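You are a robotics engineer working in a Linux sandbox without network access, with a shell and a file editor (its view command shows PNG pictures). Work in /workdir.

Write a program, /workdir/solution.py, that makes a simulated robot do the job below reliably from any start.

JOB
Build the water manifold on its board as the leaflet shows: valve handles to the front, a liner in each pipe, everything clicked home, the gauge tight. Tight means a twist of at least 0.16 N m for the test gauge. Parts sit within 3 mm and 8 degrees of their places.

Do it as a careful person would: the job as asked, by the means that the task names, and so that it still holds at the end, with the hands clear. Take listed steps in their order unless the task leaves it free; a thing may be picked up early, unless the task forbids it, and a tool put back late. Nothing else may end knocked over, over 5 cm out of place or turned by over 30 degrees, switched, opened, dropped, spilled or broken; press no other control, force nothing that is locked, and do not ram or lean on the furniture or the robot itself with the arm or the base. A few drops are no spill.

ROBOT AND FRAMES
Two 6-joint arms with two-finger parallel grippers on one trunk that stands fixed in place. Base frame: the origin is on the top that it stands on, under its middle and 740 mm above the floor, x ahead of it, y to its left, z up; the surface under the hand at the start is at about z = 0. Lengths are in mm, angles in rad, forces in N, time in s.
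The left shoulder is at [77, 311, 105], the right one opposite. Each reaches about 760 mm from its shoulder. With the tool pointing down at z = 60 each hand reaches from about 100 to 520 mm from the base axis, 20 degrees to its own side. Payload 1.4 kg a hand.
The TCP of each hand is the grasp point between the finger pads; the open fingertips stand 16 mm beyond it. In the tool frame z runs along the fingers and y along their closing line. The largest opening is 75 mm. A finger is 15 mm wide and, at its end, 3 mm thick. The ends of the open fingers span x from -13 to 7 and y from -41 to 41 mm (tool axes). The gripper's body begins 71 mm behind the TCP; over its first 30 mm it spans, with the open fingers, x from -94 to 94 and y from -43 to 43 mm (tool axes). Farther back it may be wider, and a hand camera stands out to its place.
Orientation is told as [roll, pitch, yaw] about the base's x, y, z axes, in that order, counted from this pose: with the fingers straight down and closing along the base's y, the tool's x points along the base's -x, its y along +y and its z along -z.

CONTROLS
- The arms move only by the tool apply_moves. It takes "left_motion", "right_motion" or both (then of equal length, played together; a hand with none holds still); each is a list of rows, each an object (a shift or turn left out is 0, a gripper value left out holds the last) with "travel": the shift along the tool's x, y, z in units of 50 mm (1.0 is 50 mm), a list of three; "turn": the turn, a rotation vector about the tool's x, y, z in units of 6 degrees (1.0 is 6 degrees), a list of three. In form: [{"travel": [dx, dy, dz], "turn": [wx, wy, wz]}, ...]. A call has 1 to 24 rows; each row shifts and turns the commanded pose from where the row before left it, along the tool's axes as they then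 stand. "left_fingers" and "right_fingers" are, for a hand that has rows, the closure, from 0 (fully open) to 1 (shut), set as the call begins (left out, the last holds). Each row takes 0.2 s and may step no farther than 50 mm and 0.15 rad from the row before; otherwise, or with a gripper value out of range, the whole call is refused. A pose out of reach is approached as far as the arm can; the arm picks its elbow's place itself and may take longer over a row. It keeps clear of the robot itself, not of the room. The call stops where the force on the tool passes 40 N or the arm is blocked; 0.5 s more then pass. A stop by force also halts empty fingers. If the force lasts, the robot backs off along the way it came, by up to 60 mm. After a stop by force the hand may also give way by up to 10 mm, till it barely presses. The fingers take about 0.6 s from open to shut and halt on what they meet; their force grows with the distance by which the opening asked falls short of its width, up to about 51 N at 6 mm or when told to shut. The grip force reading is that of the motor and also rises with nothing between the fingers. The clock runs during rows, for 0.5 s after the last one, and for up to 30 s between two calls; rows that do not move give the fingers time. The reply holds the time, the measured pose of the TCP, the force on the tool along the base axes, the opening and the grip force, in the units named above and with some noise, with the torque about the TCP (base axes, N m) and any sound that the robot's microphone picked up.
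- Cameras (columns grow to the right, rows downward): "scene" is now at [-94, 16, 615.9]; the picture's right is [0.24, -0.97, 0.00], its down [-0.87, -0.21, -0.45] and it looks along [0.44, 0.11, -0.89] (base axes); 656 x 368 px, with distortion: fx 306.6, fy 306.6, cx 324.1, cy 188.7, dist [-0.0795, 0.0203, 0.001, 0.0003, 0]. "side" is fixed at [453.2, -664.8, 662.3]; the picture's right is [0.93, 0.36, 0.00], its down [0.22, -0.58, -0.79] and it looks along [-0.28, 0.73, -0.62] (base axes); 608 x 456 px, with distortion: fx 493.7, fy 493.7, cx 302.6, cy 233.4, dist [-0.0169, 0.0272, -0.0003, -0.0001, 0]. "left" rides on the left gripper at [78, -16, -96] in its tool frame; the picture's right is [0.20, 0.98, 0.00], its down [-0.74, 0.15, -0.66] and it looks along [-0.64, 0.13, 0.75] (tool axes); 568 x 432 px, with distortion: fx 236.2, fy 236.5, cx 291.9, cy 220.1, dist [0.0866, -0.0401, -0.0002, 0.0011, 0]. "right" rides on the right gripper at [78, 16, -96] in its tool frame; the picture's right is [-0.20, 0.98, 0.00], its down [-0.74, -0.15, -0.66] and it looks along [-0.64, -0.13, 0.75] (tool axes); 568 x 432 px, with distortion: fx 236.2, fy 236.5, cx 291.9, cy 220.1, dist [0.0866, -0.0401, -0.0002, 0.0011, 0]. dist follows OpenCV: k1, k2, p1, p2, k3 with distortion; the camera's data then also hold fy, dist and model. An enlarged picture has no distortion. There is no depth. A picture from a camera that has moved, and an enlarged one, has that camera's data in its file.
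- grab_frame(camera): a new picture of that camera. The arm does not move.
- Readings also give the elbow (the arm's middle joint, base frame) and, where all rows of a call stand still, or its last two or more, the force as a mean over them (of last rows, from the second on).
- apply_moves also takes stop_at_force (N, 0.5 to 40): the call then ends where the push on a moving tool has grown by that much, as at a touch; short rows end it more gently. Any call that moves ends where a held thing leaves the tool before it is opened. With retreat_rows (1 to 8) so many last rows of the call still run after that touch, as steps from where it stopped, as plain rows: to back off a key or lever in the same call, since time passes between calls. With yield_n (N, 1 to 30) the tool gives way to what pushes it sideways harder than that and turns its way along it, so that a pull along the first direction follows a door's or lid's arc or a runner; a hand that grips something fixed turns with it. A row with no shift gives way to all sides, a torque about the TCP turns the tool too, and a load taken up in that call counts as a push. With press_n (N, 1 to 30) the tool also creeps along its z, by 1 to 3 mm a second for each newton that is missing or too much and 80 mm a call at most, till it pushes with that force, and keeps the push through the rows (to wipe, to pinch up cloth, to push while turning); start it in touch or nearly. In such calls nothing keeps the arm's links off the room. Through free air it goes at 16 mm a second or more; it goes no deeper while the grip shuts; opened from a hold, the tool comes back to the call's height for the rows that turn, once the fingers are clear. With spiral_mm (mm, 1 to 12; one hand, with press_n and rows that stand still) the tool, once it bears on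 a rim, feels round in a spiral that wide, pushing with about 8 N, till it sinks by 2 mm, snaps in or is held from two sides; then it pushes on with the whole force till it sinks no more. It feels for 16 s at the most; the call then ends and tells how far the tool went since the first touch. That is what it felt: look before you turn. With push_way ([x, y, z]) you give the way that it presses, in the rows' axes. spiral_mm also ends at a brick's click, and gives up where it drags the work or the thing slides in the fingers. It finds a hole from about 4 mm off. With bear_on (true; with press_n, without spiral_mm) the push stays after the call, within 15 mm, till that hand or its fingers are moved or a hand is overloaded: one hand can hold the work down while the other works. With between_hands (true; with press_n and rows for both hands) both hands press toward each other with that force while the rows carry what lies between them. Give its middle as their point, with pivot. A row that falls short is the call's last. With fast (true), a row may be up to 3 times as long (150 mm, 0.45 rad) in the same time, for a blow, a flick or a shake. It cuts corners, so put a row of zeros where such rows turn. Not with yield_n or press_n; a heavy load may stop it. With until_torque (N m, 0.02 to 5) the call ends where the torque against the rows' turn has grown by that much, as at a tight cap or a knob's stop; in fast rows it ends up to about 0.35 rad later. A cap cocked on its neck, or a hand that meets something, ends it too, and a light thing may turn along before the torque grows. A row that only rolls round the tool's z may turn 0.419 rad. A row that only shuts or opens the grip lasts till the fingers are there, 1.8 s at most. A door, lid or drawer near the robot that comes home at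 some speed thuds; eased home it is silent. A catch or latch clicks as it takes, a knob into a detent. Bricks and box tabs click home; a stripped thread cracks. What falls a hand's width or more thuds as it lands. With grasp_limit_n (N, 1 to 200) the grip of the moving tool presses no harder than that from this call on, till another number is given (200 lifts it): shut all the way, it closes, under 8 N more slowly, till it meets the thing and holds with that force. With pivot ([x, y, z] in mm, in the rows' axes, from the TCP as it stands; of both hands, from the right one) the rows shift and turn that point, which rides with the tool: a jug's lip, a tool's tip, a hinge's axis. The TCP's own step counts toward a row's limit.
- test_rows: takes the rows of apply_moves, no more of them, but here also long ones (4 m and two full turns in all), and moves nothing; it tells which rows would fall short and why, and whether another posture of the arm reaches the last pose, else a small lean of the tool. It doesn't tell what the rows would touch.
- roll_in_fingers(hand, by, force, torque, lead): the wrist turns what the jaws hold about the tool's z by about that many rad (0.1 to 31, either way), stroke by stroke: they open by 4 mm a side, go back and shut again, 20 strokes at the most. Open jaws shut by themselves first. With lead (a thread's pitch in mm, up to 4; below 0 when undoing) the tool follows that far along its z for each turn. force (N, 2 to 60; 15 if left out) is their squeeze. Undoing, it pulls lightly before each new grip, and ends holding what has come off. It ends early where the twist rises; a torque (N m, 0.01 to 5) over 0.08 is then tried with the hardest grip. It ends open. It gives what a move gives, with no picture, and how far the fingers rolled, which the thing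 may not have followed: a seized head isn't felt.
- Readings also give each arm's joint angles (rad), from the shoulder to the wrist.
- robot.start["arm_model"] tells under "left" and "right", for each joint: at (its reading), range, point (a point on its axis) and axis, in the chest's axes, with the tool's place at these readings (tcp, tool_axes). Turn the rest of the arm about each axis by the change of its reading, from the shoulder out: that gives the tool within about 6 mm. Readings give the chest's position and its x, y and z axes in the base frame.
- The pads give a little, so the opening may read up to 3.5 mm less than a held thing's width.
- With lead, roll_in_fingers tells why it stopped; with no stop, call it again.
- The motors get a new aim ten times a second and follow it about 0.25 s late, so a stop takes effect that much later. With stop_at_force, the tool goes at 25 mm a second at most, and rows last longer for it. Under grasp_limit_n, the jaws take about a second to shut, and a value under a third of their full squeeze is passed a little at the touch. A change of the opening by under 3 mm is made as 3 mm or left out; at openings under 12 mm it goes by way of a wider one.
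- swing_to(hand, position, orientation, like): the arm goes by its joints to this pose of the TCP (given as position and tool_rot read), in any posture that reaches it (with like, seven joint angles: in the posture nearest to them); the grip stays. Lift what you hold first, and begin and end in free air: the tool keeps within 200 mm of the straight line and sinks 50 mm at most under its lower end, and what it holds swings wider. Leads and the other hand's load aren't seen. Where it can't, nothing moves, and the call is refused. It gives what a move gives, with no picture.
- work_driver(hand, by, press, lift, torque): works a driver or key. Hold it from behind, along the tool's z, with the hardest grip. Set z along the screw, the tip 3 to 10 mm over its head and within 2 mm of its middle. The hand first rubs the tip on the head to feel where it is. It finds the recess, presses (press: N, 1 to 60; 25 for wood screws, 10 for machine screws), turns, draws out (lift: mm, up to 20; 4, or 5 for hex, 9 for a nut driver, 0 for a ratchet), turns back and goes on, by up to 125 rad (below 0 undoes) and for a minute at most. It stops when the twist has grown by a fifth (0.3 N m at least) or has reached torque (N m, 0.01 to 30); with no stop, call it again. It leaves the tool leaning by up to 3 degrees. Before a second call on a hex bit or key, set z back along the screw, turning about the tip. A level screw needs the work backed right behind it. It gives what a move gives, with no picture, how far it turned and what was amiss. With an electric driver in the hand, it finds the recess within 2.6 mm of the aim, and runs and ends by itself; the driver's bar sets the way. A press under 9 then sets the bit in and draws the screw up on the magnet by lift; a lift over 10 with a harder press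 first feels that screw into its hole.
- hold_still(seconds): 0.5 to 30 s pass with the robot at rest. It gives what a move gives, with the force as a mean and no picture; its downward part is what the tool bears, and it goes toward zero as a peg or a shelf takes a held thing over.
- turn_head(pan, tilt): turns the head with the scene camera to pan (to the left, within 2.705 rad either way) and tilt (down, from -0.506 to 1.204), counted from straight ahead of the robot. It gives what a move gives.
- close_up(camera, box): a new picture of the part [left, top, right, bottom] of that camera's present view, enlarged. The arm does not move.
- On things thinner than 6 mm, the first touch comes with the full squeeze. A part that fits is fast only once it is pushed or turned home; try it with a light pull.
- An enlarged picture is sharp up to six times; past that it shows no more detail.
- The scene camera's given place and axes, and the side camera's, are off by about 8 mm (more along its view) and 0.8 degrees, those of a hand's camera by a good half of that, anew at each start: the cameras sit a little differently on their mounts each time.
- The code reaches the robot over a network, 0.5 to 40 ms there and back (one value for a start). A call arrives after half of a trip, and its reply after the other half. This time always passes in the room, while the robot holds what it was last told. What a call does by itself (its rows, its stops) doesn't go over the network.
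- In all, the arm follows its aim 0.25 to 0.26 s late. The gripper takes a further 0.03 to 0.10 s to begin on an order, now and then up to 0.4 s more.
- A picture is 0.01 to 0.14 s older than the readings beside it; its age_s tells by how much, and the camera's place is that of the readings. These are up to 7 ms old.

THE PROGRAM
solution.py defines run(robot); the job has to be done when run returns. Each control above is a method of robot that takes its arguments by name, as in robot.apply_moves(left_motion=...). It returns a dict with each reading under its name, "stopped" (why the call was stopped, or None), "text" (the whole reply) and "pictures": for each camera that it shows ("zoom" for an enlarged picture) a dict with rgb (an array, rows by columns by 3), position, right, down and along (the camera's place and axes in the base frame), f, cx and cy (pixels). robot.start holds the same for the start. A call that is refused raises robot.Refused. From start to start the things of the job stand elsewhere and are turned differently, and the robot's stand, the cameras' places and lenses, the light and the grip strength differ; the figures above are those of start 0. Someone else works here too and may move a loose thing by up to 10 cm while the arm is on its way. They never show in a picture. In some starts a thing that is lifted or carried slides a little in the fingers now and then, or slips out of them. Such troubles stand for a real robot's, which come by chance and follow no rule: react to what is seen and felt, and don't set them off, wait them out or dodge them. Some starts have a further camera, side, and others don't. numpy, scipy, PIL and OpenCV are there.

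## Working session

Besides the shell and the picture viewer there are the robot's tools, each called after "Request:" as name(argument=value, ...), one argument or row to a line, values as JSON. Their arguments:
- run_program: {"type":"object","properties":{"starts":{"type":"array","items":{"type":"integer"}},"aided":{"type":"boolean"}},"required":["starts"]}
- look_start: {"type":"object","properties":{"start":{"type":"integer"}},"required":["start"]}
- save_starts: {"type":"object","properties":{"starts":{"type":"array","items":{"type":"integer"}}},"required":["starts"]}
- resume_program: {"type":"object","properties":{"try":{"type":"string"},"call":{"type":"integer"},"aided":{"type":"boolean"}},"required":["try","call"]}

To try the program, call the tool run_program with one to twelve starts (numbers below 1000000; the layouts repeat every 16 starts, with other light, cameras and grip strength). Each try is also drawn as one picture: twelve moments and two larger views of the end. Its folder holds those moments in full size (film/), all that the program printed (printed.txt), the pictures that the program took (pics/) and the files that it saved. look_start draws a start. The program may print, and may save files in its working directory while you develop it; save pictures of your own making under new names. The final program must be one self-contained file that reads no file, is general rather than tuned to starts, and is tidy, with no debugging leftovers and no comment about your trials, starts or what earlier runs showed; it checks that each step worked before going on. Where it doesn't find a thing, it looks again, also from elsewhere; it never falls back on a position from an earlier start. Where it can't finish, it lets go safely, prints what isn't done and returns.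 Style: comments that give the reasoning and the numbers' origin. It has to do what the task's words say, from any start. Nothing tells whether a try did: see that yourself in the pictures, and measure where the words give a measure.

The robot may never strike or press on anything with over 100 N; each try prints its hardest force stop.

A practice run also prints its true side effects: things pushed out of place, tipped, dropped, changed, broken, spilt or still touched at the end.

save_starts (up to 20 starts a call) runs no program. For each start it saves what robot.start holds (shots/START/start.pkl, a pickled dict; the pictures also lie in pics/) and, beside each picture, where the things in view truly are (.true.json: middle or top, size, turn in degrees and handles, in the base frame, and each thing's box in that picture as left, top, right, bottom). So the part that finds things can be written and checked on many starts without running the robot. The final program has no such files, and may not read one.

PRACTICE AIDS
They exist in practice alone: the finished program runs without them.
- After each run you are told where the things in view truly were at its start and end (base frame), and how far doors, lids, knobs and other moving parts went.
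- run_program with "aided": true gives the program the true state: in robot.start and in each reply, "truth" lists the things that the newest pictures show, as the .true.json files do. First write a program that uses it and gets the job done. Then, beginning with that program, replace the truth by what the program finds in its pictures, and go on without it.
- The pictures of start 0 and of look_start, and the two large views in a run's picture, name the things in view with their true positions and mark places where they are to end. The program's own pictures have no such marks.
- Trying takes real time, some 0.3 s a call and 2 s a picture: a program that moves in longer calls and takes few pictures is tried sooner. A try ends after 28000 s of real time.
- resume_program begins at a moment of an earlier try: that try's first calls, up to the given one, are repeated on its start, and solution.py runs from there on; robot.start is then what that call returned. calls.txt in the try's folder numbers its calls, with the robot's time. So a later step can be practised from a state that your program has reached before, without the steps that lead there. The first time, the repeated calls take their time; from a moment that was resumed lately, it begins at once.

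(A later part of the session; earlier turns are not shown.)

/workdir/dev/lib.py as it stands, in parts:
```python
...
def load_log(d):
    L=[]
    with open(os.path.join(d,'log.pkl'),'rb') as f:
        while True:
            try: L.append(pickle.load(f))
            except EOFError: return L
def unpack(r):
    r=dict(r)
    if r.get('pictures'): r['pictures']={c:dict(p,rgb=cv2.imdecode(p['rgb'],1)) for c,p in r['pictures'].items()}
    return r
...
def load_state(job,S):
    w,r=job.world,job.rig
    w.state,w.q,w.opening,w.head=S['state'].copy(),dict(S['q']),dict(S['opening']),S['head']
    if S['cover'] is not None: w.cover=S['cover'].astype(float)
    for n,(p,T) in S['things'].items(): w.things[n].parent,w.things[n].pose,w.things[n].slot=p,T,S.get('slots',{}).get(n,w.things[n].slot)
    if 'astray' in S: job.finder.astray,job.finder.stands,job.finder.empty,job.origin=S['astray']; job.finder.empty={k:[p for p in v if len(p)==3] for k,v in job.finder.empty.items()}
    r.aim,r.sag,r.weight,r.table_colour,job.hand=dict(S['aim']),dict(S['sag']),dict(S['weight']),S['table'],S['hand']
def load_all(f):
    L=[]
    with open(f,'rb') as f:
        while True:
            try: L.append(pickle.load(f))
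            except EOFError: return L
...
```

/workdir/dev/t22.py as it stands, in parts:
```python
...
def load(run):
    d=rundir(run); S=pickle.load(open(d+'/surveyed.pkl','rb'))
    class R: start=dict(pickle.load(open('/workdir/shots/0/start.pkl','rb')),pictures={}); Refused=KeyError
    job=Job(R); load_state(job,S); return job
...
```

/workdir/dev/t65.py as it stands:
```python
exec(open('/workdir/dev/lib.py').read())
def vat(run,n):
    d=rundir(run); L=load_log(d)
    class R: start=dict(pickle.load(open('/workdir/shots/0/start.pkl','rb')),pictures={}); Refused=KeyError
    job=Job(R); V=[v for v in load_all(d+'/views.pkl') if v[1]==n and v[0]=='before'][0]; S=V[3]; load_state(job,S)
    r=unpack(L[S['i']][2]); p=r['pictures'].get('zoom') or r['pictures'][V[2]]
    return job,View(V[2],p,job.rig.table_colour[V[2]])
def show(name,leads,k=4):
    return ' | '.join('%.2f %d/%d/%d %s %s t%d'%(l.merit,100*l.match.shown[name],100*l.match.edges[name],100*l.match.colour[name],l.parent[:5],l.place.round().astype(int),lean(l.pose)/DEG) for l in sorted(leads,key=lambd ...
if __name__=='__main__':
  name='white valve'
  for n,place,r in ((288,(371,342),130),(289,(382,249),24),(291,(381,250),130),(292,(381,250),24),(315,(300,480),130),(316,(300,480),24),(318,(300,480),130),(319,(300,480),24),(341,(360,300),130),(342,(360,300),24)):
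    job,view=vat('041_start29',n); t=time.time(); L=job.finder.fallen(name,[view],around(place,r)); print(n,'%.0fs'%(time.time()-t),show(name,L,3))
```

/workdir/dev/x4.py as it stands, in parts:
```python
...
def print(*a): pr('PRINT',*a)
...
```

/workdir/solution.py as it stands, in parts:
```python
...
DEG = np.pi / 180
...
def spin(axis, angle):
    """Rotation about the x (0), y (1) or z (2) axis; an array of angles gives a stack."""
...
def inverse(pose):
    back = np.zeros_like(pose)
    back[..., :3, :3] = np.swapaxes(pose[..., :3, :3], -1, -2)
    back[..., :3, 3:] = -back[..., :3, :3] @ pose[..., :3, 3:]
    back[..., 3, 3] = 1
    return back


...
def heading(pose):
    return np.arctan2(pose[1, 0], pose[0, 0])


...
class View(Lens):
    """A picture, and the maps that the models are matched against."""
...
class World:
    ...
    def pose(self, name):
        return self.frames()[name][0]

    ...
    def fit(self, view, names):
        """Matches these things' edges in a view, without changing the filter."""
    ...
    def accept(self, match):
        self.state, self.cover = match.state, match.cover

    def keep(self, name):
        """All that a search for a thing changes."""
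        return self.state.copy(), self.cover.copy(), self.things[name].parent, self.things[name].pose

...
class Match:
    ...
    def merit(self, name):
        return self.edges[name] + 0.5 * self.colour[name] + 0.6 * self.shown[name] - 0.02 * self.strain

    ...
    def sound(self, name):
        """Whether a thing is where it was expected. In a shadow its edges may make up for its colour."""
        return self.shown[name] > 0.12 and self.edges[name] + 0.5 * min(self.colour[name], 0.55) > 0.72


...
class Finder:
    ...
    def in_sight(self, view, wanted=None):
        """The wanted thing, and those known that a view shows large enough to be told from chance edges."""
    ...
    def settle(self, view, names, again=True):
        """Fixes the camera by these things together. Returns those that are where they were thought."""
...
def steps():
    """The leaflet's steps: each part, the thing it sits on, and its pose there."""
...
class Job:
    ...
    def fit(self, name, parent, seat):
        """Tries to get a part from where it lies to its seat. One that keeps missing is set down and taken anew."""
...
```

```bash
cd /workdir && export OMP_NUM_THREADS=1 && cat > dev/t113.py <<'EOF'
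# valve checks of logged runs, with the belief turned: variants of the refit
__name__='x'
exec(open('/workdir/dev/t65.py').read())
import re
VAR=[(0.2,1),(0.2,3),(0.3,3)]; res={k:[] for k in VAR}; D=(0,9,-9,15,-15,25,-25); t0=time.time()
for f in sorted(glob.glob('/workdir/runs/0[56]*/out.txt'))[::-1]:
  d=os.path.dirname(f)
  if time.time()-t0>490: break
  if not os.path.exists(d+'/views.pkl') or 'RESUME=' in open(d+'/solution.py').read().splitlines()[-1]: continue
  ev=[(int(m[1]),m[2],m[0]) for m in (re.match(r' *(\d+) +\d+ (?:NOT )?HOME (\w+ valve)',l) for l in open(f)) if m]
  if not ev: continue
  L=load_log(d); VS={v[1]:v for v in load_all(d+'/views.pkl') if v[0]=='before'}
  class R: start=dict(pickle.load(open('/workdir/shots/0/start.pkl','rb')),pictures={}); Refused=KeyError
  job=Job(R); w,F=job.world,job.finder
  for n,name,line in ev:
    V=VS[n]; S=V[3]; load_state(job,S); p=unpack(L[S['i']][2])['pictures'][V[2]]; view=View(V[2],p,job.rig.table_colour[V[2]])
    if w.things[name].parent!='bar': continue
    seat=[t for t in steps() if t[0]==name][0][2]; yaw=lambda:heading(inverse(w.pose('bar')@seat)@w.pose(name))/DEG
    out={k:[] for k in VAR}
    for dl in D:
        load_state(job,S); w.things[name].pose=w.things[name].pose@spin(2,dl*DEG)
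        F.settle(view,F.in_sight(view,name)); k=w.keep(name)
        for doubt,draws in VAR:
            w.state,w.cover=k[0].copy(),k[1].copy()
            w.doubt(w.things[name].slot,(0,0,0,0,0,doubt)); m=max((w.fit(view,[name]) for _ in range(draws)),key=lambda m:m.merit(name))
            if m.sound(name): w.accept(m)
            out[doubt,draws].append(yaw())
    if 'NOT' in line: print(os.path.basename(d),line,*[np.round(out[k],1) for k in VAR[1:]],flush=True); continue
    for k in VAR: res[k].append(out[k])
    if abs(np.array(out[VAR[-1]])).max()>3: print(os.path.basename(d),n,name,*[np.round(out[k],1) for k in VAR[1:]],flush=True)
for k,r in res.items():
    r=np.array(r); print(k,len(r),'wrong by over 3 deg for',D,':',(abs(r)>3).sum(0),'rms at 0: %.2f max %.1f'%(np.sqrt((r[:,0]**2).mean()),abs(r[:,0]).max()))
EOF
timeout 575 python3 dev/t113.py
```

```text
060_start222 458 red valve [ -1.1  -1.1  -1.3  -1.1  -1.2  -0.9 -11. ] [ -1.1  -1.1  -1.2  -1.1  -1.2   5.8 -10.8]
060_start222 490  702 NOT HOME blue valve [ -0.1  -0.1   0.3   0.6   0.3   0.5 -12.8] [-0.1 -0.1  0.3  0.6  0.3  0.5  0.2]
060_start222 509 blue valve [ 0.4  0.6 -0.3  1.  -0.2 13.5  0.1] [ 0.4  0.6 -0.3  1.  -0.2 13.4 -8.8]
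060_start222 538 white valve [ 0.2  1.4  0.3  1.5  0.3 14.   0.2] [ 0.2  1.4  0.3  1.5  0.3 13.9  0.2]
060_start222 569 orange valve [ -0.3  -0.3  -0.3  -0.4  -1.   -0.4 -13.5] [ -0.3  -0.3  -0.3  -0.4  -1.   -0.3 -21. ]
060_start221 262 blue valve [-0.1 -0.1 -0.   0.  -0.  12.9  0. ] [-0.1 -0.1 -0.   0.  -0.  13.1  0. ]
060_start221 293  437 NOT HOME white valve [ 0.1  0.3  0.1  0.2 -0.1  0.1 -5.2] [ 0.1  0.3  0.1  0.2 -0.1  0.1 -5.3]
060_start221 329 orange valve [ 0.4 -0.1  0.4  0.3  0.5  5.1 -4.2] [ 0.4 -0.1  0.4  0.3  0.5  5.1 -4.1]
060_start219 235 red valve [-1.  -1.  -1.1 -1.1 -1.   7.5 -9.2] [-1.  -1.  -1.  -1.1 -1.   4.5 -3.6]
060_start219 302 white valve [  0.4   0.7   0.5   1.    0.4  13.2 -17.5] [  0.5   0.7   0.5   1.    0.4  13.1 -17.4]
060_start219 333 orange valve [ 0.5  0.9  0.5  0.9  0.3 22.1 -5. ] [ 0.5  0.9  0.5  0.9  0.3 22.1 -5. ]
060_start215 225 red valve [  0.3   0.3   0.2   0.3   0.1   5.3 -23.2] [  0.3   0.3   0.1   0.3   0.1   1.1 -45.3]
060_start215 260 blue valve [  0.7   0.8   0.3   0.8   0.2  13.9 -13.2] [  0.7   0.8   0.3   0.8   0.2  13.9 -22.2]
060_start215 291 white valve [ 0.5  0.6  0.6  1.4  0.5  1.6 -9.8] [  0.5   0.6   0.6   1.4   0.5  13.7 -10.6]
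060_start215 327 orange valve [ 0.5  0.5  0.5  8.1  0.4  8.  -9.4] [ 0.5  0.5  0.5  8.1  0.4 13.  -9. ]
056_start210 239 red valve [  0.5   0.3   0.3   0.4   0.2  14.  -44.9] [  0.5   0.3   0.3   0.4   0.2  14.  -45. ]
052_start175 297 red valve [-2.  -1.7 -2.1 -1.7 -2.2 20.8 -2.5] [-2.  -1.9 -2.1 -1.5 -2.2 20.6 -2.5]
052_start175 350 blue valve [ 0.2  0.2  0.1  0.2  0.1 10.6  0.1] [ 0.2  0.2  0.2  0.2  0.1 10.6  0.1]
052_start175 386 white valve [ 0.4  0.4  0.4  0.4  0.3 10.4  0.3] [ 0.4  0.4  0.4  0.4  0.3 10.4  0.3]
052_start175 443 orange valve [ 0.5  0.5  0.6  0.5  0.6 12.9  0.5] [ 0.5  0.5  0.6  0.5  0.6 12.8  0.5]
052_start174 461 red valve [ -0.3  -0.2  -0.3  -0.3  -0.3  -0.2 -20.5] [ -0.3  -0.2  -0.3  -0.2  -0.2  -0.2 -20.4]
052_start174 546 blue valve [ 0.4  0.5  0.4  0.5  0.5 13.8  0.5] [ 0.4  0.5  0.4  0.5  0.5  0.4 -9.2]
052_start174 580 white valve [-0.  -0.1 -0.1 14.  -0.9 14.  -1. ] [-0.  -0.1 -0.  14.  -0.9 13.9 -1. ]
052_start174 612 orange valve [  0.3   0.4  -1.    0.4  -1.1   0.4 -13.6] [ 0.3  0.4 -1.   0.4 -1.1  0.4 -9. ]
052_start171 239 red valve [-0.8 -0.9 -0.9 -0.9 -0.9  6.9 -4.8] [-0.8 -0.9 -0.9 -0.9 -0.8  6.8 -4.7]
052_start171 271 blue valve [ 0.7  0.8  0.7  0.7  0.8  0.7 -9.9] [  0.7   0.8   0.7   0.7   0.8   0.7 -11.8]
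052_start171 303 white valve [ 0.  -0.1 -0.  -0.1  0.3  6.1 -5.1] [ 0.  -0.1 -0.  -0.1  0.3 -0.1 -5.1]
052_start171 337 orange valve [  0.5   0.6   0.5   5.2   0.5  16.5 -15.9] [  0.5   0.6   0.5   1.3   0.5  17.9 -14.1]
052_start170 254 blue valve [  0.    0.1   0.    0.2  -0.    0.3 -13.9] [  0.    0.1   0.    0.2  -0.    0.3 -13.9]
052_start170 286 white valve [  0.    0.    0.    0.2   0.1  13.6 -13.8] [  0.    0.    0.    0.2   0.1  13.6 -13.7]
052_start170 321 orange valve [  0.2   0.2   0.1   0.3  -4.4  14.7 -14.7] [  0.2   0.2   0.1   0.3  -4.4  14.7 -14.5]
052_start169 310 blue valve [  0.7   1.    0.7   1.    0.6  14.5 -39.9] [  0.7   1.    0.7   1.    0.6  14.6 -39.9]
052_start169 345 white valve [-0.2 -0.1 -0.2 -0.1 -0.2 11.  -0.3] [-0.2 -0.1 -0.2 -0.1 -0.2 11.1 -0.2]
052_start169 401 orange valve [ 0.4  0.4  0.4  0.4  0.2  8.8 -0. ] [  0.4   0.4   0.4   0.4   0.2   8.8 -10.7]
052_start166 214 red valve [  1.    1.1   1.    1.    1.   11.  -13.7] [  1.2   1.1   1.1   1.    1.   10.9 -13.7]
052_start166 243 blue valve [  1.3   1.4   1.4   1.6   1.4   1.8 -10.8] [  1.3   1.3   1.4   1.6   1.4   1.8 -10.6]
052_start166 273  420 NOT HOME white valve [-0.3 -0.1 -0.1 -0.3 -0.1 10.7 -4.9] [ -0.3  -0.1  -0.1  -0.3  -0.1  10.6 -17.6]
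052_start166 286 white valve [-0.1 -0.2 -0.5 -0.  -0.5 -0.1 -0.1] [ -0.1  -0.2  -0.5  -0.   -0.5  -0.1 -12. ]
052_start166 318 orange valve [  1.    1.1   1.    0.6   1.1  13.7 -38. ] [  1.    1.1   1.    0.6   1.1  13.7 -37.9]
052_start161 259 blue valve [1.  1.  0.9 1.  1.  0.7 0.9] [ 0.9  1.   0.9  1.   1.  12.2  0.8]
052_start161 291 white valve [ 0.9  1.3 -5.3  1.2 -5.3 26.1 -7. ] [ 0.9  1.3 -5.3  1.2  1.  26.2 -5.5]
052_start161 326 orange valve [ 0.1  0.1  0.   0.  -5.1 20.8 -5.2] [ 0.1  0.1  0.   0.  -5.1 20.6 -5.2]
052_start159 263 red valve [ -2.6  -2.7  -2.6  -2.6  -2.5   5.8 -14.3] [ -2.5  -2.7  -2.6  -2.6  -2.6   5.9 -14.4]
052_start159 319 blue valve [ 0.2  0.2  0.1  0.2  0.2 10.3  0.1] [ 0.2  0.2  0.1  0.2  0.2 10.3  0.2]
052_start159 351 white valve [0.2 0.4 0.2 0.3 0.3 0.3 0.3] [0.2 0.4 0.2 0.3 0.3 9.8 0.3]
052_start159 407 orange valve [  4.6   4.6   0.3   4.    0.4  -0.1 -27. ] [  4.6   4.6   0.4   4.    0.4  -0.2 -27. ]
051_start153 303 blue valve [  0.3   0.3   0.3   0.4   0.4  13.6 -13.3] [  0.3   0.3   0.3   0.5   0.4  13.6 -13.2]
051_start153 498 orange valve [ -0.5  -0.5  -0.5  -0.4  -5.1  15.5 -26.7] [ -0.5  -0.5  -0.5  -0.4   0.1  15.6 -26.6]
051_start153 608 white valve [ -0.1  -0.1  -0.2  -0.1   0.1  11.4 -13.7] [ -0.1  -0.1  -0.2  -0.1   0.1  11.4 -13.8]
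051_start142 481  794 NOT HOME blue valve [-0.8 -0.8 -0.8 -0.7 -0.8 -0.7 -0.8] [-0.8 -0.8 -0.8 -0.7 -0.8 -0.6 -0.8]
051_start142 500 blue valve [-0.5 -0.6 -0.5 -0.6  0.6 11.8 -7.4] [-0.5 -0.6 -0.5 -0.6  0.6 11.8  0.4]
051_start142 529 white valve [  0.1   0.    0.5  -0.1   0.5  12.  -13. ] [  0.1  -0.    0.5  -0.1   0.5  12.  -13. ]
051_start142 564 orange valve [0.1 0.1 0.1 0.2 0.1 0.1 0.1] [  0.2   0.1   0.1   0.2   0.1   0.1 -10.3]
051_start140 232 red valve [-0.   0.5 -0.   0.5  0.1  0.5  0.1] [ 0.   0.5 -0.   0.5  0.1 13.2  0.1]
051_start140 267 blue valve [  0.7   0.7  -0.    0.7  -0.1  13.2 -14.1] [  0.7   0.7   0.    0.6  -0.1  13.2 -19.7]
051_start140 297 white valve [  0.1   0.2   0.3   0.2   0.2  12.  -13.3] [  0.1   0.2   0.3   0.2   0.2  12.  -13.4]
051_start140 335 orange valve [ -1.1  -1.2  -1.3  -1.2  -1.2  -1.2 -12.8] [ -1.1  -1.1  -1.3  -1.2  -1.2  -1.2 -12.8]
051_start133 227 red valve [ 0.   0.2  0.1  0.4 -0.  12.6 -3.3] [ 0.   0.2  0.1  0.4 -0.  12.6 -0.1]
051_start133 262 blue valve [-0.2 -0.  -0.2  0.3 -0.1 26.2 -0.1] [-0.2  0.  -0.2  0.3 -0.1 26.1 -0. ]
051_start133 296 white valve [ 0.   0.8 -0.1  0.8 -0.1 13.2 -5.9] [ 0.   0.8 -0.1  0.8 -0.1 13.2 -5.9]
051_start133 330 orange valve [ -0.2  -0.1  -0.2  -0.2   0.1  -0.2 -20.9] [ -0.2  -0.1  -0.2   9.1   0.1   9.  -23.8]
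051_start132 221 red valve [  0.5   0.5   0.4   0.5   0.5   0.5 -13.7] [  0.5   0.5   0.4   0.5   0.5   0.5 -13.7]
051_start132 252 blue valve [ 0.2  0.2  0.2  0.2  0.2 12.5  0.2] [  0.2   0.2   0.2   0.2   0.2  12.4 -13.1]
051_start132 287 white valve [-0.6  1.1 -0.6  1.1 -0.6  9.  -9.2] [-0.6  1.1 -0.6  1.1 -0.6 13.1 -6.4]
051_start132 319 orange valve [-0.  -0.   0.  -0.  -0.  12.2 -9.9] [ -0.   -0.    0.   -0.    0.   12.2 -10.2]
051_start131 265 red valve [  0.2   0.3   0.1   0.3   0.2   0.5 -18.8] [  0.2   0.3   0.1   0.3   0.2   0.1 -18.7]
051_start131 296 blue valve [ 0.6  0.6  0.6  0.6  0.5 12.  -9. ] [ 0.6  0.6  0.6  0.6  0.5 12.  -8.7]
051_start131 329 white valve [-0.   0.   0.  -0.   0.  12.3  0.1] [-0.   0.   0.  -0.   0.  12.3  0.1]
051_start131 363 orange valve [ 0.3  0.3  0.3  0.2  0.3 16.9  0.3] [ 0.3  0.3  0.3  7.5  0.3 16.9  0.3]
051_start130 275 blue valve [ 0.4  0.4  0.5  0.4  0.5 12.7  0.4] [ 0.4  0.4  0.5  0.4  0.5 12.7  0.4]
051_start130 305 white valve [ -0.    0.3  -0.1   0.3   0.1  13.5 -11.1] [ -0.    0.3  -0.1   0.3   0.1  13.5 -14.5]
051_start130 336 orange valve [-0.2 -0.2 -0.2 -0.2 -0.2 12.3 -5. ] [ -0.2  -0.2  -0.2  -0.2  -0.2  12.3 -14.4]
(0.2, 1) 76 wrong by over 3 deg for (0, 9, -9, 15, -15, 25, -25) : [ 0  1  2  4  5 61 55] rms at 0: 0.61 max 2.5
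(0.2, 3) 76 wrong by over 3 deg for (0, 9, -9, 15, -15, 25, -25) : [ 1  1  1  4  4 52 46] rms at 0: 0.82 max 4.6
(0.3, 3) 76 wrong by over 3 deg for (0, 9, -9, 15, -15, 25, -25) : [ 1  1  1  5  2 53 50] rms at 0: 0.82 max 4.6
```

```bash
cd /workdir && export OMP_NUM_THREADS=1 && cat > dev/t114.py <<'EOF'
# valve checks of logged runs, with the belief turned: the camera fixed on the others, then the valve alone
__name__='x'
exec(open('/workdir/dev/t65.py').read())
import re
VAR=['old',0.1,0.15,0.2]; res={k:[] for k in VAR}; D=np.array((0,0,6,-6,9,-9,15,-15,25,-25)); t0=time.time(); seen={k:0 for k in VAR}
for f in sorted(glob.glob('/workdir/runs/0[456]*/out.txt'))[::-1]:
  d=os.path.dirname(f)
  if time.time()-t0>480: break
  if not os.path.exists(d+'/views.pkl') or 'RESUME=' in open(d+'/solution.py').read().splitlines()[-1]: continue
  ev=[(int(m[1]),m[2],m[0]) for m in (re.match(r' *(\d+) +\d+ (?:NOT )?HOME (\w+ valve)',l) for l in open(f)) if m]
  if not ev: continue
  L=load_log(d); VS={v[1]:v for v in load_all(d+'/views.pkl') if v[0]=='before'}
  class R: start=dict(pickle.load(open('/workdir/shots/0/start.pkl','rb')),pictures={}); Refused=KeyError
  job=Job(R); w,F=job.world,job.finder
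  for n,name,line in ev:
    V=VS[n]; S=V[3]; load_state(job,S); p=unpack(L[S['i']][2])['pictures'][V[2]]; view=View(V[2],p,job.rig.table_colour[V[2]])
    if w.things[name].parent!='bar': continue
    seat=[t for t in steps() if t[0]==name][0][2]; yaw=lambda:heading(inverse(w.pose('bar')@seat)@w.pose(name))/DEG
    out={k:[] for k in VAR}; pose=w.things[name].pose.copy()
    for dl in D:
        load_state(job,S); w.things[name].pose=pose@spin(2,dl*DEG); seen['old']+=(name in F.settle(view,F.in_sight(view,name)))*(dl==0); out['old'].append(yaw())
    load_state(job,S); F.settle(view,[o for o in F.in_sight(view,name) if o!=name]); k=w.keep(name)
    for dl in D:
        for doubt in VAR[1:]:
            w.state,w.cover=k[0].copy(),k[1].copy(); w.things[name].pose=pose@spin(2,dl*DEG)
            w.doubt(w.things[name].slot,(0,0,0,0,0,np.sqrt(doubt**2-0.01+1e-9))); seen[doubt]+=bool(F.settle(view,[name]))*(dl==0); out[doubt].append(yaw())
    for k in VAR: res[k].append(out[k])
for k,r in res.items():
    r=np.array(r); print(k,len(r),'seen',seen[k],'of',2*len(r),'false alarms',(abs(r[:,:2])>4).sum(),'rms %.2f'%np.sqrt((r[:,:2]**2).mean()),'missed turns',dict(zip(D[2:].tolist(),(abs(r-D)<4).sum(0)[2:].tolist())))
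EOF
timeout 575 python3 dev/t114.py
```

```text
old 76 seen 152 of 152 false alarms 4 rms 1.48 missed turns {6: 12, -6: 25, 9: 34, -9: 26, 15: 55, -15: 41, 25: 51, -25: 50}
0.1 76 seen 152 of 152 false alarms 1 rms 0.71 missed turns {6: 1, -6: 2, 9: 0, -9: 0, 15: 1, -15: 0, 25: 15, -25: 10}
0.15 76 seen 152 of 152 false alarms 1 rms 0.72 missed turns {6: 1, -6: 2, 9: 0, -9: 0, 15: 0, -15: 0, 25: 7, -25: 4}
0.2 76 seen 152 of 152 false alarms 2 rms 0.80 missed turns {6: 1, -6: 2, 9: 0, -9: 0, 15: 0, -15: 0, 25: 7, -25: 2}
```

```bash
cd /workdir && ls && cat mk.sh && grep -n "def check" -A48 src/i_job.py && grep -n "kind == 'valve'" src/i_job.py
```

```text
__pycache__
clean_043.py
clean_054.py
clean_059.py
clean_062.py
dev
exp
kin.py
mk.sh
mont.py
o.sh
out.txt
pics
res.sh
runs
s.sh
shots
solution.py
src
src_ctx10
src_ctx11
src_ctx12
src_ctx13
src_ctx14
src_ctx15
src_ctx16
src_ctx7
src_ctx9
start0
t1.txt
t2.txt
tl.py
tmp_a.png
tmp_b.png
u.sh
view
w.sh
#!/bin/bash
# mk.sh [dev file]: builds solution.py; with a dev file the harness is appended
cd /workdir; if [ -n "$1" ]; then cat src/*.py dev/harness.py dev/$1.py > solution.py; else cat src/*.py | grep -v "match.samples, match.hit" > solution.py; fi; python3 -m py_compile solution.py
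260:    def check(self, name):
261-        """Looks at a part that was let go. Tells whether it is home."""
262-        view = self.finder.close_up(self.hand, name, 10, 30) if kind_of(name) in SMALL else self.rig.view(self.hand)
263-        if name in self.finder.settle(view, self.finder.in_sight(view, name)) or name in self.fast:
264-            return self.is_home(name)
265-        self.finder.astray.add(name)
266-        return False
267-
268-    def advance(self, name, parent, seat, misses):
269-        """Takes a part on by one move, from wherever it is. Tells whether it is then home."""
270-        kind = kind_of(name)
271-        if not self.holds(name):
272-            above = self.approach(name, parent, seat)
273-            if self.is_home(name):
274-                return True
275-            self.take(name, parent, seat, above)
276-        snaps = self.rig.snaps
277-        carried = self.move.parent == 'table' or self.height(name) > GRIPS[kind].depth or length(self.offset(name)[:2]) > 8
278-        if carried:
279-            aimed = misses < 2 and self.move.seat is not None and self.planner.aim(name, self.move, GRIPS[kind].alike)
280-            self.move = aimed or self.planner.rest(name, self.move)
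281-            if self.move.parent == 'table':
282-                self.set_down(name)
283-                return False
284-            self.bring(name, GRIPS[kind].depth)
285-            self.enter(name)
286-        if name == 'gauge':
287-            self.screw()
288-        else:
289-            self.lower(name)
290-            # A hand that leans far would push askew, so it first takes the part anew in its seat.
291-            if kind in SNAPS and name not in self.fast and not (carried and lean(self.move.grasp) < 143 * DEG):
292-                self.rig.press(self.hand, self.over(name, 0), snaps)
293-            if self.rig.snaps > snaps:
294-                self.fast.add(name)
295-        self.let_go(name)
296-        return self.check(name)
297-
298-    def back_off(self, name):
299-        """After a failure the hand goes straight up till it is clear, with the part if it holds it."""
300-        world, rig, hand = self.world, self.rig, self.hand
301-        if self.holds(name) and name in self.fast:
302-            return self.let_go(name)
303-        load = (world.things[name].shape, self.held(name)) if self.holds(name) else None
304-        if not load:
305-            rig.set_fingers(hand, max(world.opening[hand], self.move.width + self.move.spare))
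306-        rises = np.arange(0, 130, 10)
307-        poses = self.planner.raised(hand, np.array([world.pose(hand)] * len(rises)), rises)
308-        true = posture(hand, poses)
193:                  (0.4, 0.4, 2, 0.008, 0.008, 0.1 * (kind == 'valve')))
```

```bash
cd /workdir && cat dev/t114.py && cat dev/ed.py && cmp solution.py clean_062.py && wc -l solution.py src/*
```

```text
# valve checks of logged runs, with the belief turned: the camera fixed on the others, then the valve alone
__name__='x'
exec(open('/workdir/dev/t65.py').read())
import re
VAR=['old',0.1,0.15,0.2]; res={k:[] for k in VAR}; D=np.array((0,0,6,-6,9,-9,15,-15,25,-25)); t0=time.time(); seen={k:0 for k in VAR}
for f in sorted(glob.glob('/workdir/runs/0[456]*/out.txt'))[::-1]:
  d=os.path.dirname(f)
  if time.time()-t0>480: break
  if not os.path.exists(d+'/views.pkl') or 'RESUME=' in open(d+'/solution.py').read().splitlines()[-1]: continue
  ev=[(int(m[1]),m[2],m[0]) for m in (re.match(r' *(\d+) +\d+ (?:NOT )?HOME (\w+ valve)',l) for l in open(f)) if m]
  if not ev: continue
  L=load_log(d); VS={v[1]:v for v in load_all(d+'/views.pkl') if v[0]=='before'}
  class R: start=dict(pickle.load(open('/workdir/shots/0/start.pkl','rb')),pictures={}); Refused=KeyError
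  job=Job(R); w,F=job.world,job.finder
  for n,name,line in ev:
    V=VS[n]; S=V[3]; load_state(job,S); p=unpack(L[S['i']][2])['pictures'][V[2]]; view=View(V[2],p,job.rig.table_colour[V[2]])
    if w.things[name].parent!='bar': continue
    seat=[t for t in steps() if t[0]==name][0][2]; yaw=lambda:heading(inverse(w.pose('bar')@seat)@w.pose(name))/DEG
    out={k:[] for k in VAR}; pose=w.things[name].pose.copy()
    for dl in D:
        load_state(job,S); w.things[name].pose=pose@spin(2,dl*DEG); seen['old']+=(name in F.settle(view,F.in_sight(view,name)))*(dl==0); out['old'].append(yaw())
    load_state(job,S); F.settle(view,[o for o in F.in_sight(view,name) if o!=name]); k=w.keep(name)
    for dl in D:
        for doubt in VAR[1:]:
            w.state,w.cover=k[0].copy(),k[1].copy(); w.things[name].pose=pose@spin(2,dl*DEG)
            w.doubt(w.things[name].slot,(0,0,0,0,0,np.sqrt(doubt**2-0.01+1e-9))); seen[doubt]+=bool(F.settle(view,[name]))*(dl==0); out[doubt].append(yaw())
    for k in VAR: res[k].append(out[k])
for k,r in res.items():
    r=np.array(r); print(k,len(r),'seen',seen[k],'of',2*len(r),'false alarms',(abs(r[:,:2])>4).sum(),'rms %.2f'%np.sqrt((r[:,:2]**2).mean()),'missed turns',dict(zip(D[2:].tolist(),(abs(r-D)<4).sum(0)[2:].tolist())))
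def _p(f): return '/workdir/'+f if '.' in f else '/workdir/src/'+f+'.py'
def sub(f,a,b,n=1):
    f=_p(f); s=open(f).read(); assert s.count(a)>=1,(f,a); open(f,'w').write(s.replace(a,b) if n==0 else s.replace(a,b,n))
def between(f,a,b,new):
    f=_p(f); s=open(f).read(); i=s.index(a); j=s.index(b,i) if b else len(s); open(f,'w').write(s[:i]+new+s[j:])
  2602 solution.py
   262 src/a_geo.py
   242 src/b_models.py
    90 src/c_kin.py
   503 src/d_see.py
   145 src/e_room.py
   190 src/f_rig.py
   499 src/g_find.py
   273 src/h_plan.py
   399 src/i_job.py
  5205 total
```

```bash
cd /workdir && cat src/i_job.py
```

```text
# ---------------------------------------------------------------------------------------------
# The job
# ---------------------------------------------------------------------------------------------

BAR_WEIGHT = 6.5
SNAPS = ('clamp', 'valve', 'pipe', 'cap')
SMALL = ('pipe', 'liner', 'cap')    # these are aimed by enlarged pictures


def steps():
    """The leaflet's steps: each part, the thing it sits on, and its pose there."""
    yield 'bar', 'board', shift(z=CRADLE_FLOOR)
    yield 'first clamp', 'board', shift(0, PIN_Y, CRADLE_TOP)
    yield 'second clamp', 'board', shift(0, -PIN_Y, CRADLE_TOP)
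    yield 'gauge', 'bar', shift(0, PORT_Y, PORT_TOP - GRIPS['gauge'].depth)
    for colour in OUTLETS:
        yield colour + ' valve', 'bar', shift(0, STUB_Y[colour], STUB_TOP - GRIPS['valve'].depth)
    for kind, under, top in (('pipe', 'valve', 66), ('liner', 'pipe', 83.8), ('cap', 'pipe', 85.3)):
        for colour in OUTLETS:
            yield f'{colour} {kind}', f'{colour} {under}', shift(z=top - GRIPS[kind].depth)


class Job:
    def __init__(self, robot):
        self.rig = Rig(robot)
        self.world = self.rig.world
        self.finder, self.planner = Finder(self.rig), Planner(self.world)
        self.hand = None    # the one at work; the other is parked
        self.move = None    # of the part in hand
        self.origin = None  # the parent and the pose from which that was taken
        # A computation that fails on an odd picture is met like any other mishap: by backing off and looking again.
        self.troubles = Trouble, robot.Refused, ValueError, LookupError, cv2.error
        self.done = []
        self.fast = set()   # the parts that were heard to snap home, and the gauge once tight

    def use(self, hand):
        for other in SIDE:
            if other != hand:
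                self.rig.park(other)
        self.hand = hand

    def holds(self, name):
        return self.world.things[name].parent in SIDE

    def held(self, name):
        """A held part's pose in the tool."""
        return inverse(self.world.pose(self.hand)) @ self.world.pose(name)

    def seat(self):
        return self.world.pose(self.move.parent) @ self.move.seat

    def over(self, name, rise):
        """The tool's pose that has the held part so high over its seat."""
        held = self.held(name)
        left = tilt_in_fingers(held, self.move.grasp) * (1 - self.move.share)
        return self.world.pose(self.move.parent) @ shift(z=rise) @ self.move.seat @ inverse(held @ nudge(left))

    def offset(self, name):
        """Where a part is thought to be, against its seat."""
        pose = inverse(self.world.pose(self.move.parent)) @ self.world.pose(name)
        return np.r_[pose[:3, 3] - self.move.seat[:3, 3], as_six(inverse(self.move.seat) @ pose)[3:]]

    def foot(self, name):
        """The lowest corners of a held part, in the tool."""
        corners = self.world.things[name].shape.corners()
        return carry(self.held(name), corners[corners[:, 2] < 2])

    def height(self, name):
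        """How high the highest point of a held part's foot is over its seat."""
        return carry(inverse(self.seat()) @ self.world.pose(self.hand), self.foot(name))[:, 2].max()

    def approach(self, name, parent, seat):
        """Brings a hand over a part, and returns that pose once the part is seen right under it."""
        world, rig = self.world, self.rig
        seen = False
        for _ in range(8):
            if not self.finder.known(name):
                self.use(None)
                self.finder.look_again(name)
                seen = False
            move = self.move = self.planner.plan(name, parent, seat, self.hand, seen)
            pose = world.pose(name)
            above = self.planner.raised(move.hand, pose @ move.grasp, self.planner.rises(name, pose, pose @ move.grasp)[0])
            off = as_six(inverse(world.pose(move.hand)) @ above)
            if seen and move.hand == self.hand and length(off[:3]) < 30 and length(off[3:]) < 0.45:
                return above
            self.use(move.hand)
            self.planner.failed.append((name, move.hand, above))    # unless the hand gets there and sees the part
            rig.travel(move.hand, posture(move.hand, above), move.width + move.spare)
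            seen = self.finder.spot(move.hand, name, seen)
            if seen:
                self.planner.failed.pop()
                if name == 'bar' and world.things[name].parent == 'table':
                    self.finder.count_stubs(move.hand)
        raise Trouble(f'the {name} cannot be made out')

    def take(self, name, parent, seat, above):
        """Closes a hand on a part, and lifts it unless it stands in its seat already."""
        world, rig, grip = self.world, self.rig, GRIPS[kind_of(name)]
        hand, pose, seated = self.hand, world.pose(name), world.things[name].parent == parent
        tool = pose @ self.move.grasp
        self.origin = world.things[name].parent, inverse(world.pose(world.things[name].parent)) @ pose
        if abs(world.opening[hand] - self.move.width - self.move.spare) > 4:
            rig.set_fingers(hand, self.move.width + self.move.spare)
        self.planner.failed.append((name, hand, tool))      # unless the fingers close on it
        rig.steer(hand, above, 25)
        rig.steer(hand, self.planner.lifted(hand, tool, 15), 20)
        miss = rig.servo(hand, tool, 0.7 if kind_of(name) == 'liner' or self.move.spare < SPARE else 1.8, pace=10)
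        if length(miss[0]) > 6 or abs(rig.set_fingers(hand, 0) - self.move.width) > 3.8:
            self.finder.astray.add(name)
            raise Trouble(f'the fingers did not close on the {name}')
        self.planner.failed = [entry for entry in self.planner.failed if entry[0] != name]
        self.finder.end_hunt(name)
        self.finder.astray.discard(name)
        # The flat fingers square the part up and centre it; only its place in their plane stays.
        off = as_six(inverse(world.pose(hand)) @ tool) * [1, 0, 1, 0, 1, 0]
        world.put(name, hand, nudge(off) @ inverse(self.move.grasp), (0, 0, 0, 0, 0, 0.12 * (kind_of(name) == 'valve')))
        self.finder.loosen(name, 1.5)
        if seated and self.move.parent == parent:
            if len(grip.alike) > 1:
                turn = heading(inverse(world.pose(parent) @ seat) @ pose)
                step = 2 * np.pi / len(grip.alike)
                self.move = self.move._replace(seat=seat @ spin(2, step * round(turn / step)))
            return self.sight(name)
        rig.weight[hand] = BAR_WEIGHT * (name == 'bar')
        rig.steer(hand, self.planner.lifted(hand, tool, 25), 12)
        rig.servo(hand, self.planner.raised(hand, tool, self.planner.rises(name, pose, tool)[1]), 6, pace=25)
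        self.finder.held(self.finder.close_up(hand, name, 15) if kind_of(name) in SMALL else rig.view(hand), name)

    def sight(self, name, close=None):
        """Looks at the held part and its seat; failing that, in the other enlargement."""
        close = kind_of(name) in SMALL if close is None else close
        self.finder.shake(self.move.parent)
        seen = self.finder.sight(self.hand, name, close) or self.finder.sight(self.hand, name, not close)
        if not seen and self.move.parent != 'table':
            raise Trouble(f'the {name} or its seat cannot be made out')

    def keep_aim(self, name):
        aimed = self.planner.aim(name, self.move, (0,))
        if not aimed:
            raise Trouble(f'the {name} has shifted in the fingers')
        self.move = aimed

    def bring(self, name, rise):
        """Carries the held part over its seat, with room to spare should it slide, and looks at both."""
        load = self.world.things[name].shape, self.held(name)
        above = self.planner.raised(self.hand, self.over(name, rise), HOVER)
        self.rig.travel(self.hand, self.rig.reach(self.hand, above), load=load)
        self.sight(name, False)
        self.keep_aim(name)

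    def enter(self, name):
        """Gets the held part's foot into its seat. Where it lands on the rim, it is lifted and aimed anew."""
        rig, hand, mouth = self.rig, self.hand, GRIPS[kind_of(name)].depth
        # A miss that the pictures do not show lies along the line of sight, and is searched for there.
        way = unit((self.seat() - self.world.pose(hand + ' camera'))[:3, 3] * [1, 1, 0])
        for aside in shift(*np.outer(way, [0, 0, 1.3, -1.3, 2.6, -2.6, 3.9, 0])):
            rig.servo(hand, aside @ self.over(name, mouth + 5), 1.5, self.foot(name))
            self.sight(name)
            if kind_of(name) in SMALL:
                self.finder.cross_check(name)
            self.keep_aim(name)
            rig.servo(hand, aside @ self.over(name, mouth + 2.5), 0.6, self.foot(name))
            for rise in (mouth - 3, mouth - 8):
                rig.steer(hand, aside @ self.over(name, rise), 4, free=False)
            if name == 'bar':
                # The cradles' end walls have no lead-in: an end that lands on one is slid off it.
                for along in (0, 4, -4, 0):
                    rig.steer(hand, shift(*along * self.seat()[:3, 1]) @ self.over(name, 14), 4, free=False)
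            self.sight(name)
            # The bar's far end is judged less well. The gauge sinks only 5 mm, to its thread, and may look 3 mm too high.
            if self.height(name) < mouth - {'bar': 4.5, 'gauge': 1}.get(name, 2.5):
                return
        raise Trouble(f'the {name} does not enter its seat')

    def lower(self, name):
        """Lowers the held part till it is home or holds the hand up. A liner falls the rest of the way."""
        lowest = 6 if kind_of(name) == 'liner' and self.move.parent != 'table' else -4
        for rise in np.arange(self.offset(name)[2] - 7, lowest - 5, -7):
            self.rig.steer(self.hand, self.over(name, max(rise, lowest)), 4, free=False)
            if self.offset(name)[2] > rise + 5:
                break

    def let_go(self, name):
        """Opens the fingers with the arm slack, and draws the hand up and clear."""
        world, rig, hand, kind = self.world, self.rig, self.hand, kind_of(name)
        rig.weight[hand] = 0.0
        rig.play(hand, [rig.lead(hand, world.q[hand], 0.5)] * 2)
        proud = kind in SNAPS and name not in self.fast and self.move.parent != 'table'
        world.put(name, self.move.parent, self.move.seat @ shift(z=proud * max(0, self.offset(name)[2])),
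                  (0.4, 0.4, 2, 0.008, 0.008, 0.1 * (kind == 'valve')))
        for touched in (name, name, self.move.parent):
            self.finder.shake(touched)
        rig.set_fingers(hand, self.move.width + 12)
        top = carry(world.pose(name), world.things[name].shape.corners())[:, 2].max()
        tool = world.pose(hand)
        rig.steer(hand, shift(z=12) @ tool, 8)
        rig.steer(hand, self.planner.raised(hand, tool, max(top, Room.LOOSE_TOP) + 30 - tool[2, 3]), 20)

    def set_down(self, name):
        self.bring(name, 15)
        self.lower(name)
        self.let_go(name)
        self.world.doubt(self.world.things[name].slot, (2, 2, 0, 0, 0, 0))
        if name not in self.finder.LOOSE or lean(self.move.seat) > 0.1:     # it may roll, or fall off its narrow foot
            self.finder.astray.add(name)

    def screw(self):
        """Screws the gauge in, stroke by stroke, and tightens it."""
        world, rig, hand = self.world, self.rig, self.hand
        seat, upright = self.seat(), grasps(GRIPS['gauge'])[list(PITCHES).index(0)]
        tools = seat @ shift(z=2) @ upright
        free = np.isfinite(self.planner.seating(Room(world, hand, ['gauge', *SIDE]), 'gauge', seat @ upright))
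        # A stroke goes clockwise over the longest run of headings that the arm has room for.
        joined = free & np.roll(free, 1) & (abs(np.diff(posture(hand, tools)[np.arange(-1, len(tools)), 5])) < 1)
        runs = [np.argmin(np.roll(joined, -1 - i)[::-1]) for i in range(len(tools))]
        first, stroke = tools[np.argmax(runs)], max(runs) * 15 * DEG
        if stroke < 0.5:
            raise Trouble('there is no room to turn the gauge')

        def turn(start, end, push=0.0):
            """Turns the tool clockwise about the port. Returns the twist, by the lag of the wrist's roll."""
            angles = np.linspace(start, end, int(abs(end - start) / 0.13) + 2)[1:]
            lag = rig.follow(hand, seat @ spin(2, -angles) @ inverse(seat) @ first, push)
            return SIDE[hand] * lag[5] * STIFFNESS[5] / 1000

        def regrip(angle, squeeze):
            rig.set_fingers(hand, GRIPS['gauge'].width + 12)
            turn(angle, 0)
            rig.servo(hand, first, 1.5)
            if abs(rig.set_fingers(hand, 0, squeeze) - GRIPS['gauge'].width) > 4:
                raise Trouble('the gauge is out of its port')

        world.put('gauge', 'bar', self.move.seat, (0.3, 0.3, 0.5, 0.008, 0.008, 0))
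        angle = (heading(first) - heading(world.pose(hand)) + 0.2) % (2 * np.pi) - 0.2
        # The thread has four turns. A grip of 8 N slips at about 0.25 N m, which ends the free run
        # gently; one of 20 N slips at about 0.55 N m, well over the twist asked for and friction.
        for _ in range(int(6 * 2 * np.pi / stroke) + 3):
            regrip(angle, 8)
            angle = stroke
            if turn(0, stroke, 2) > 0.15:
                regrip(angle, 20)
                twists = []
                for angle in np.arange(0.1, 0.51, 0.1):
                    twists.append(turn(angle - 0.1, angle))
                if max(twists) > 0.35:
                    return self.fast.add('gauge')
        raise Trouble('the gauge does not get tight')

    def is_home(self, name):
        """Judges a part that has just been looked at. Half the allowed turn leaves room for the look's own error."""
        if self.world.things[name].parent != self.move.parent or self.move.parent == 'table':
            return False
        if kind_of(name) in ('bar', 'liner'):   # the clamps and the caps only snap home with these right down
            return abs(self.offset(name)[2]) < 4
        return name in self.fast and (kind_of(name) != 'valve' or abs(self.offset(name)[5]) < 4 * DEG)

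    def check(self, name):
        """Looks at a part that was let go. Tells whether it is home."""
        view = self.finder.close_up(self.hand, name, 10, 30) if kind_of(name) in SMALL else self.rig.view(self.hand)
        if name in self.finder.settle(view, self.finder.in_sight(view, name)) or name in self.fast:
            return self.is_home(name)
        self.finder.astray.add(name)
        return False

    def advance(self, name, parent, seat, misses):
        """Takes a part on by one move, from wherever it is. Tells whether it is then home."""
        kind = kind_of(name)
        if not self.holds(name):
            above = self.approach(name, parent, seat)
            if self.is_home(name):
                return True
            self.take(name, parent, seat, above)
        snaps = self.rig.snaps
        carried = self.move.parent == 'table' or self.height(name) > GRIPS[kind].depth or length(self.offset(name)[:2]) > 8
        if carried:
            aimed = misses < 2 and self.move.seat is not None and self.planner.aim(name, self.move, GRIPS[kind].alike)
            self.move = aimed or self.planner.rest(name, self.move)
            if self.move.parent == 'table':
                self.set_down(name)
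                return False
            self.bring(name, GRIPS[kind].depth)
            self.enter(name)
        if name == 'gauge':
            self.screw()
        else:
            self.lower(name)
            # A hand that leans far would push askew, so it first takes the part anew in its seat.
            if kind in SNAPS and name not in self.fast and not (carried and lean(self.move.grasp) < 143 * DEG):
                self.rig.press(self.hand, self.over(name, 0), snaps)
            if self.rig.snaps > snaps:
                self.fast.add(name)
        self.let_go(name)
        return self.check(name)

    def back_off(self, name):
        """After a failure the hand goes straight up till it is clear, with the part if it holds it."""
        world, rig, hand = self.world, self.rig, self.hand
        if self.holds(name) and name in self.fast:
            return self.let_go(name)
        load = (world.things[name].shape, self.held(name)) if self.holds(name) else None
        if not load:
            rig.set_fingers(hand, max(world.opening[hand], self.move.width + self.move.spare))
        rises = np.arange(0, 130, 10)
        poses = self.planner.raised(hand, np.array([world.pose(hand)] * len(rises)), rises)
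        true = posture(hand, poses)
        within = np.flatnonzero(joint_room(true) > 0)
        if len(within):
            gaps = np.minimum(*Room(world, hand).clearance(true[within], world.opening[hand], load, Room.LOOSE_TOP))
            rig.servo(hand, poses[within[np.minimum(gaps, 12).argmax()]], 4, pace=10)

    def mark_slip(self, name, parent, seat):
        """A part that has slipped is taken to be in its seat if it was over that, else where it came from."""
        over_seat = length((inverse(self.world.pose(parent) @ seat) @ self.world.pose(self.hand))[:2, 3]) < 20
        self.world.put(name, *((parent, seat) if over_seat else self.origin), (1, 1, 1, 0.02, 0.02, 0))
        self.finder.astray.add(name)

    def fit(self, name, parent, seat):
        """Tries to get a part from where it lies to its seat. One that keeps missing is set down and taken anew."""
        misses = troubles = 0
        for _ in range(14):
            try:
                if self.advance(name, parent, seat, misses):
                    return True
                misses = 0
            except self.troubles as trouble:
                print(f'Trying again: {trouble}.')
                if isinstance(trouble, Slip):
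                    self.mark_slip(name, parent, seat)
                misses, troubles = (misses + 1) * self.holds(name), troubles + 1
                self.calmly(self.back_off, name)
            if troubles > 3 and not self.holds(name):
                return False
        raise Trouble(f'the {name} could not be fitted')

    def push_home(self, name):
        """Pushes on a clamp with the shut fingers, as the gauge leaves no room to grip it."""
        world, rig = self.world, self.rig
        hand, grasp = self.planner.pushing(name)
        self.use(hand)
        above = self.planner.raised(hand, world.pose(name) @ grasp, GRIPS['hump'].depth + HOVER)
        rig.travel(hand, rig.reach(hand, above), 1)
        world.doubt(world.things[name].slot, (0, 0, 2, 0, 0, 0))
        view = rig.view(hand)
        self.finder.settle(view, self.finder.in_sight(view, name))
        rig.servo(hand, shift(z=6) @ world.pose(name) @ grasp, 1.5)
        rig.press(hand, world.pose(name) @ grasp, rig.snaps)
        rig.steer(hand, above, 12)

    def do_step(self, parts):
        """Fits the parts of one step. One that gives trouble waits, as its neighbours may be in its way."""
        for _ in range(len(parts) + 4):
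            name, parent, seat = parts.pop(0)
            if self.fit(name, parent, seat):
                self.done.append(name)
            else:
                if not parts and self.world.things[name].parent == 'table':
                    self.finder.forget(name)    # it may have been mistaken
                parts.append((name, parent, seat))
            # A sideways push on a tall part rolls the bar, which can lever a clamp off its catch.
            if self.rig.popped:
                self.rig.popped = False
                for clamp in (part for part in self.done if kind_of(part) == 'clamp'):
                    self.calmly(self.push_home, clamp)
            if not parts:
                return
        raise Trouble(f'the {parts[0][0]} could not be fitted')

    def build(self):
        self.finder.survey()
        for _, parts in groupby(steps(), lambda step: kind_of(step[0])):
            self.do_step(list(parts))

    def give_up(self):
        for name in [name for name, _, _ in steps() if self.holds(name)]:
            self.move = self.planner.rest(name, self.move)
            self.set_down(name)

    def calmly(self, action, *arguments):
        """Does what can be done of an action that only clears up."""
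        try:
            if self.hand:
                action(*arguments)
        except self.troubles as trouble:
            print(f'While clearing up: {trouble}.')


def run(robot):
    job = Job(robot)
    try:
        job.build()
    except job.troubles as trouble:
        print(f'Stopping: {trouble}.')
        job.calmly(job.give_up)
    job.calmly(job.use, None)
    left = [name for name, _, _ in steps() if name not in job.done]
    print('Not fitted: ' + ', '.join(left) + '.' if left else 'The manifold is built.')
```

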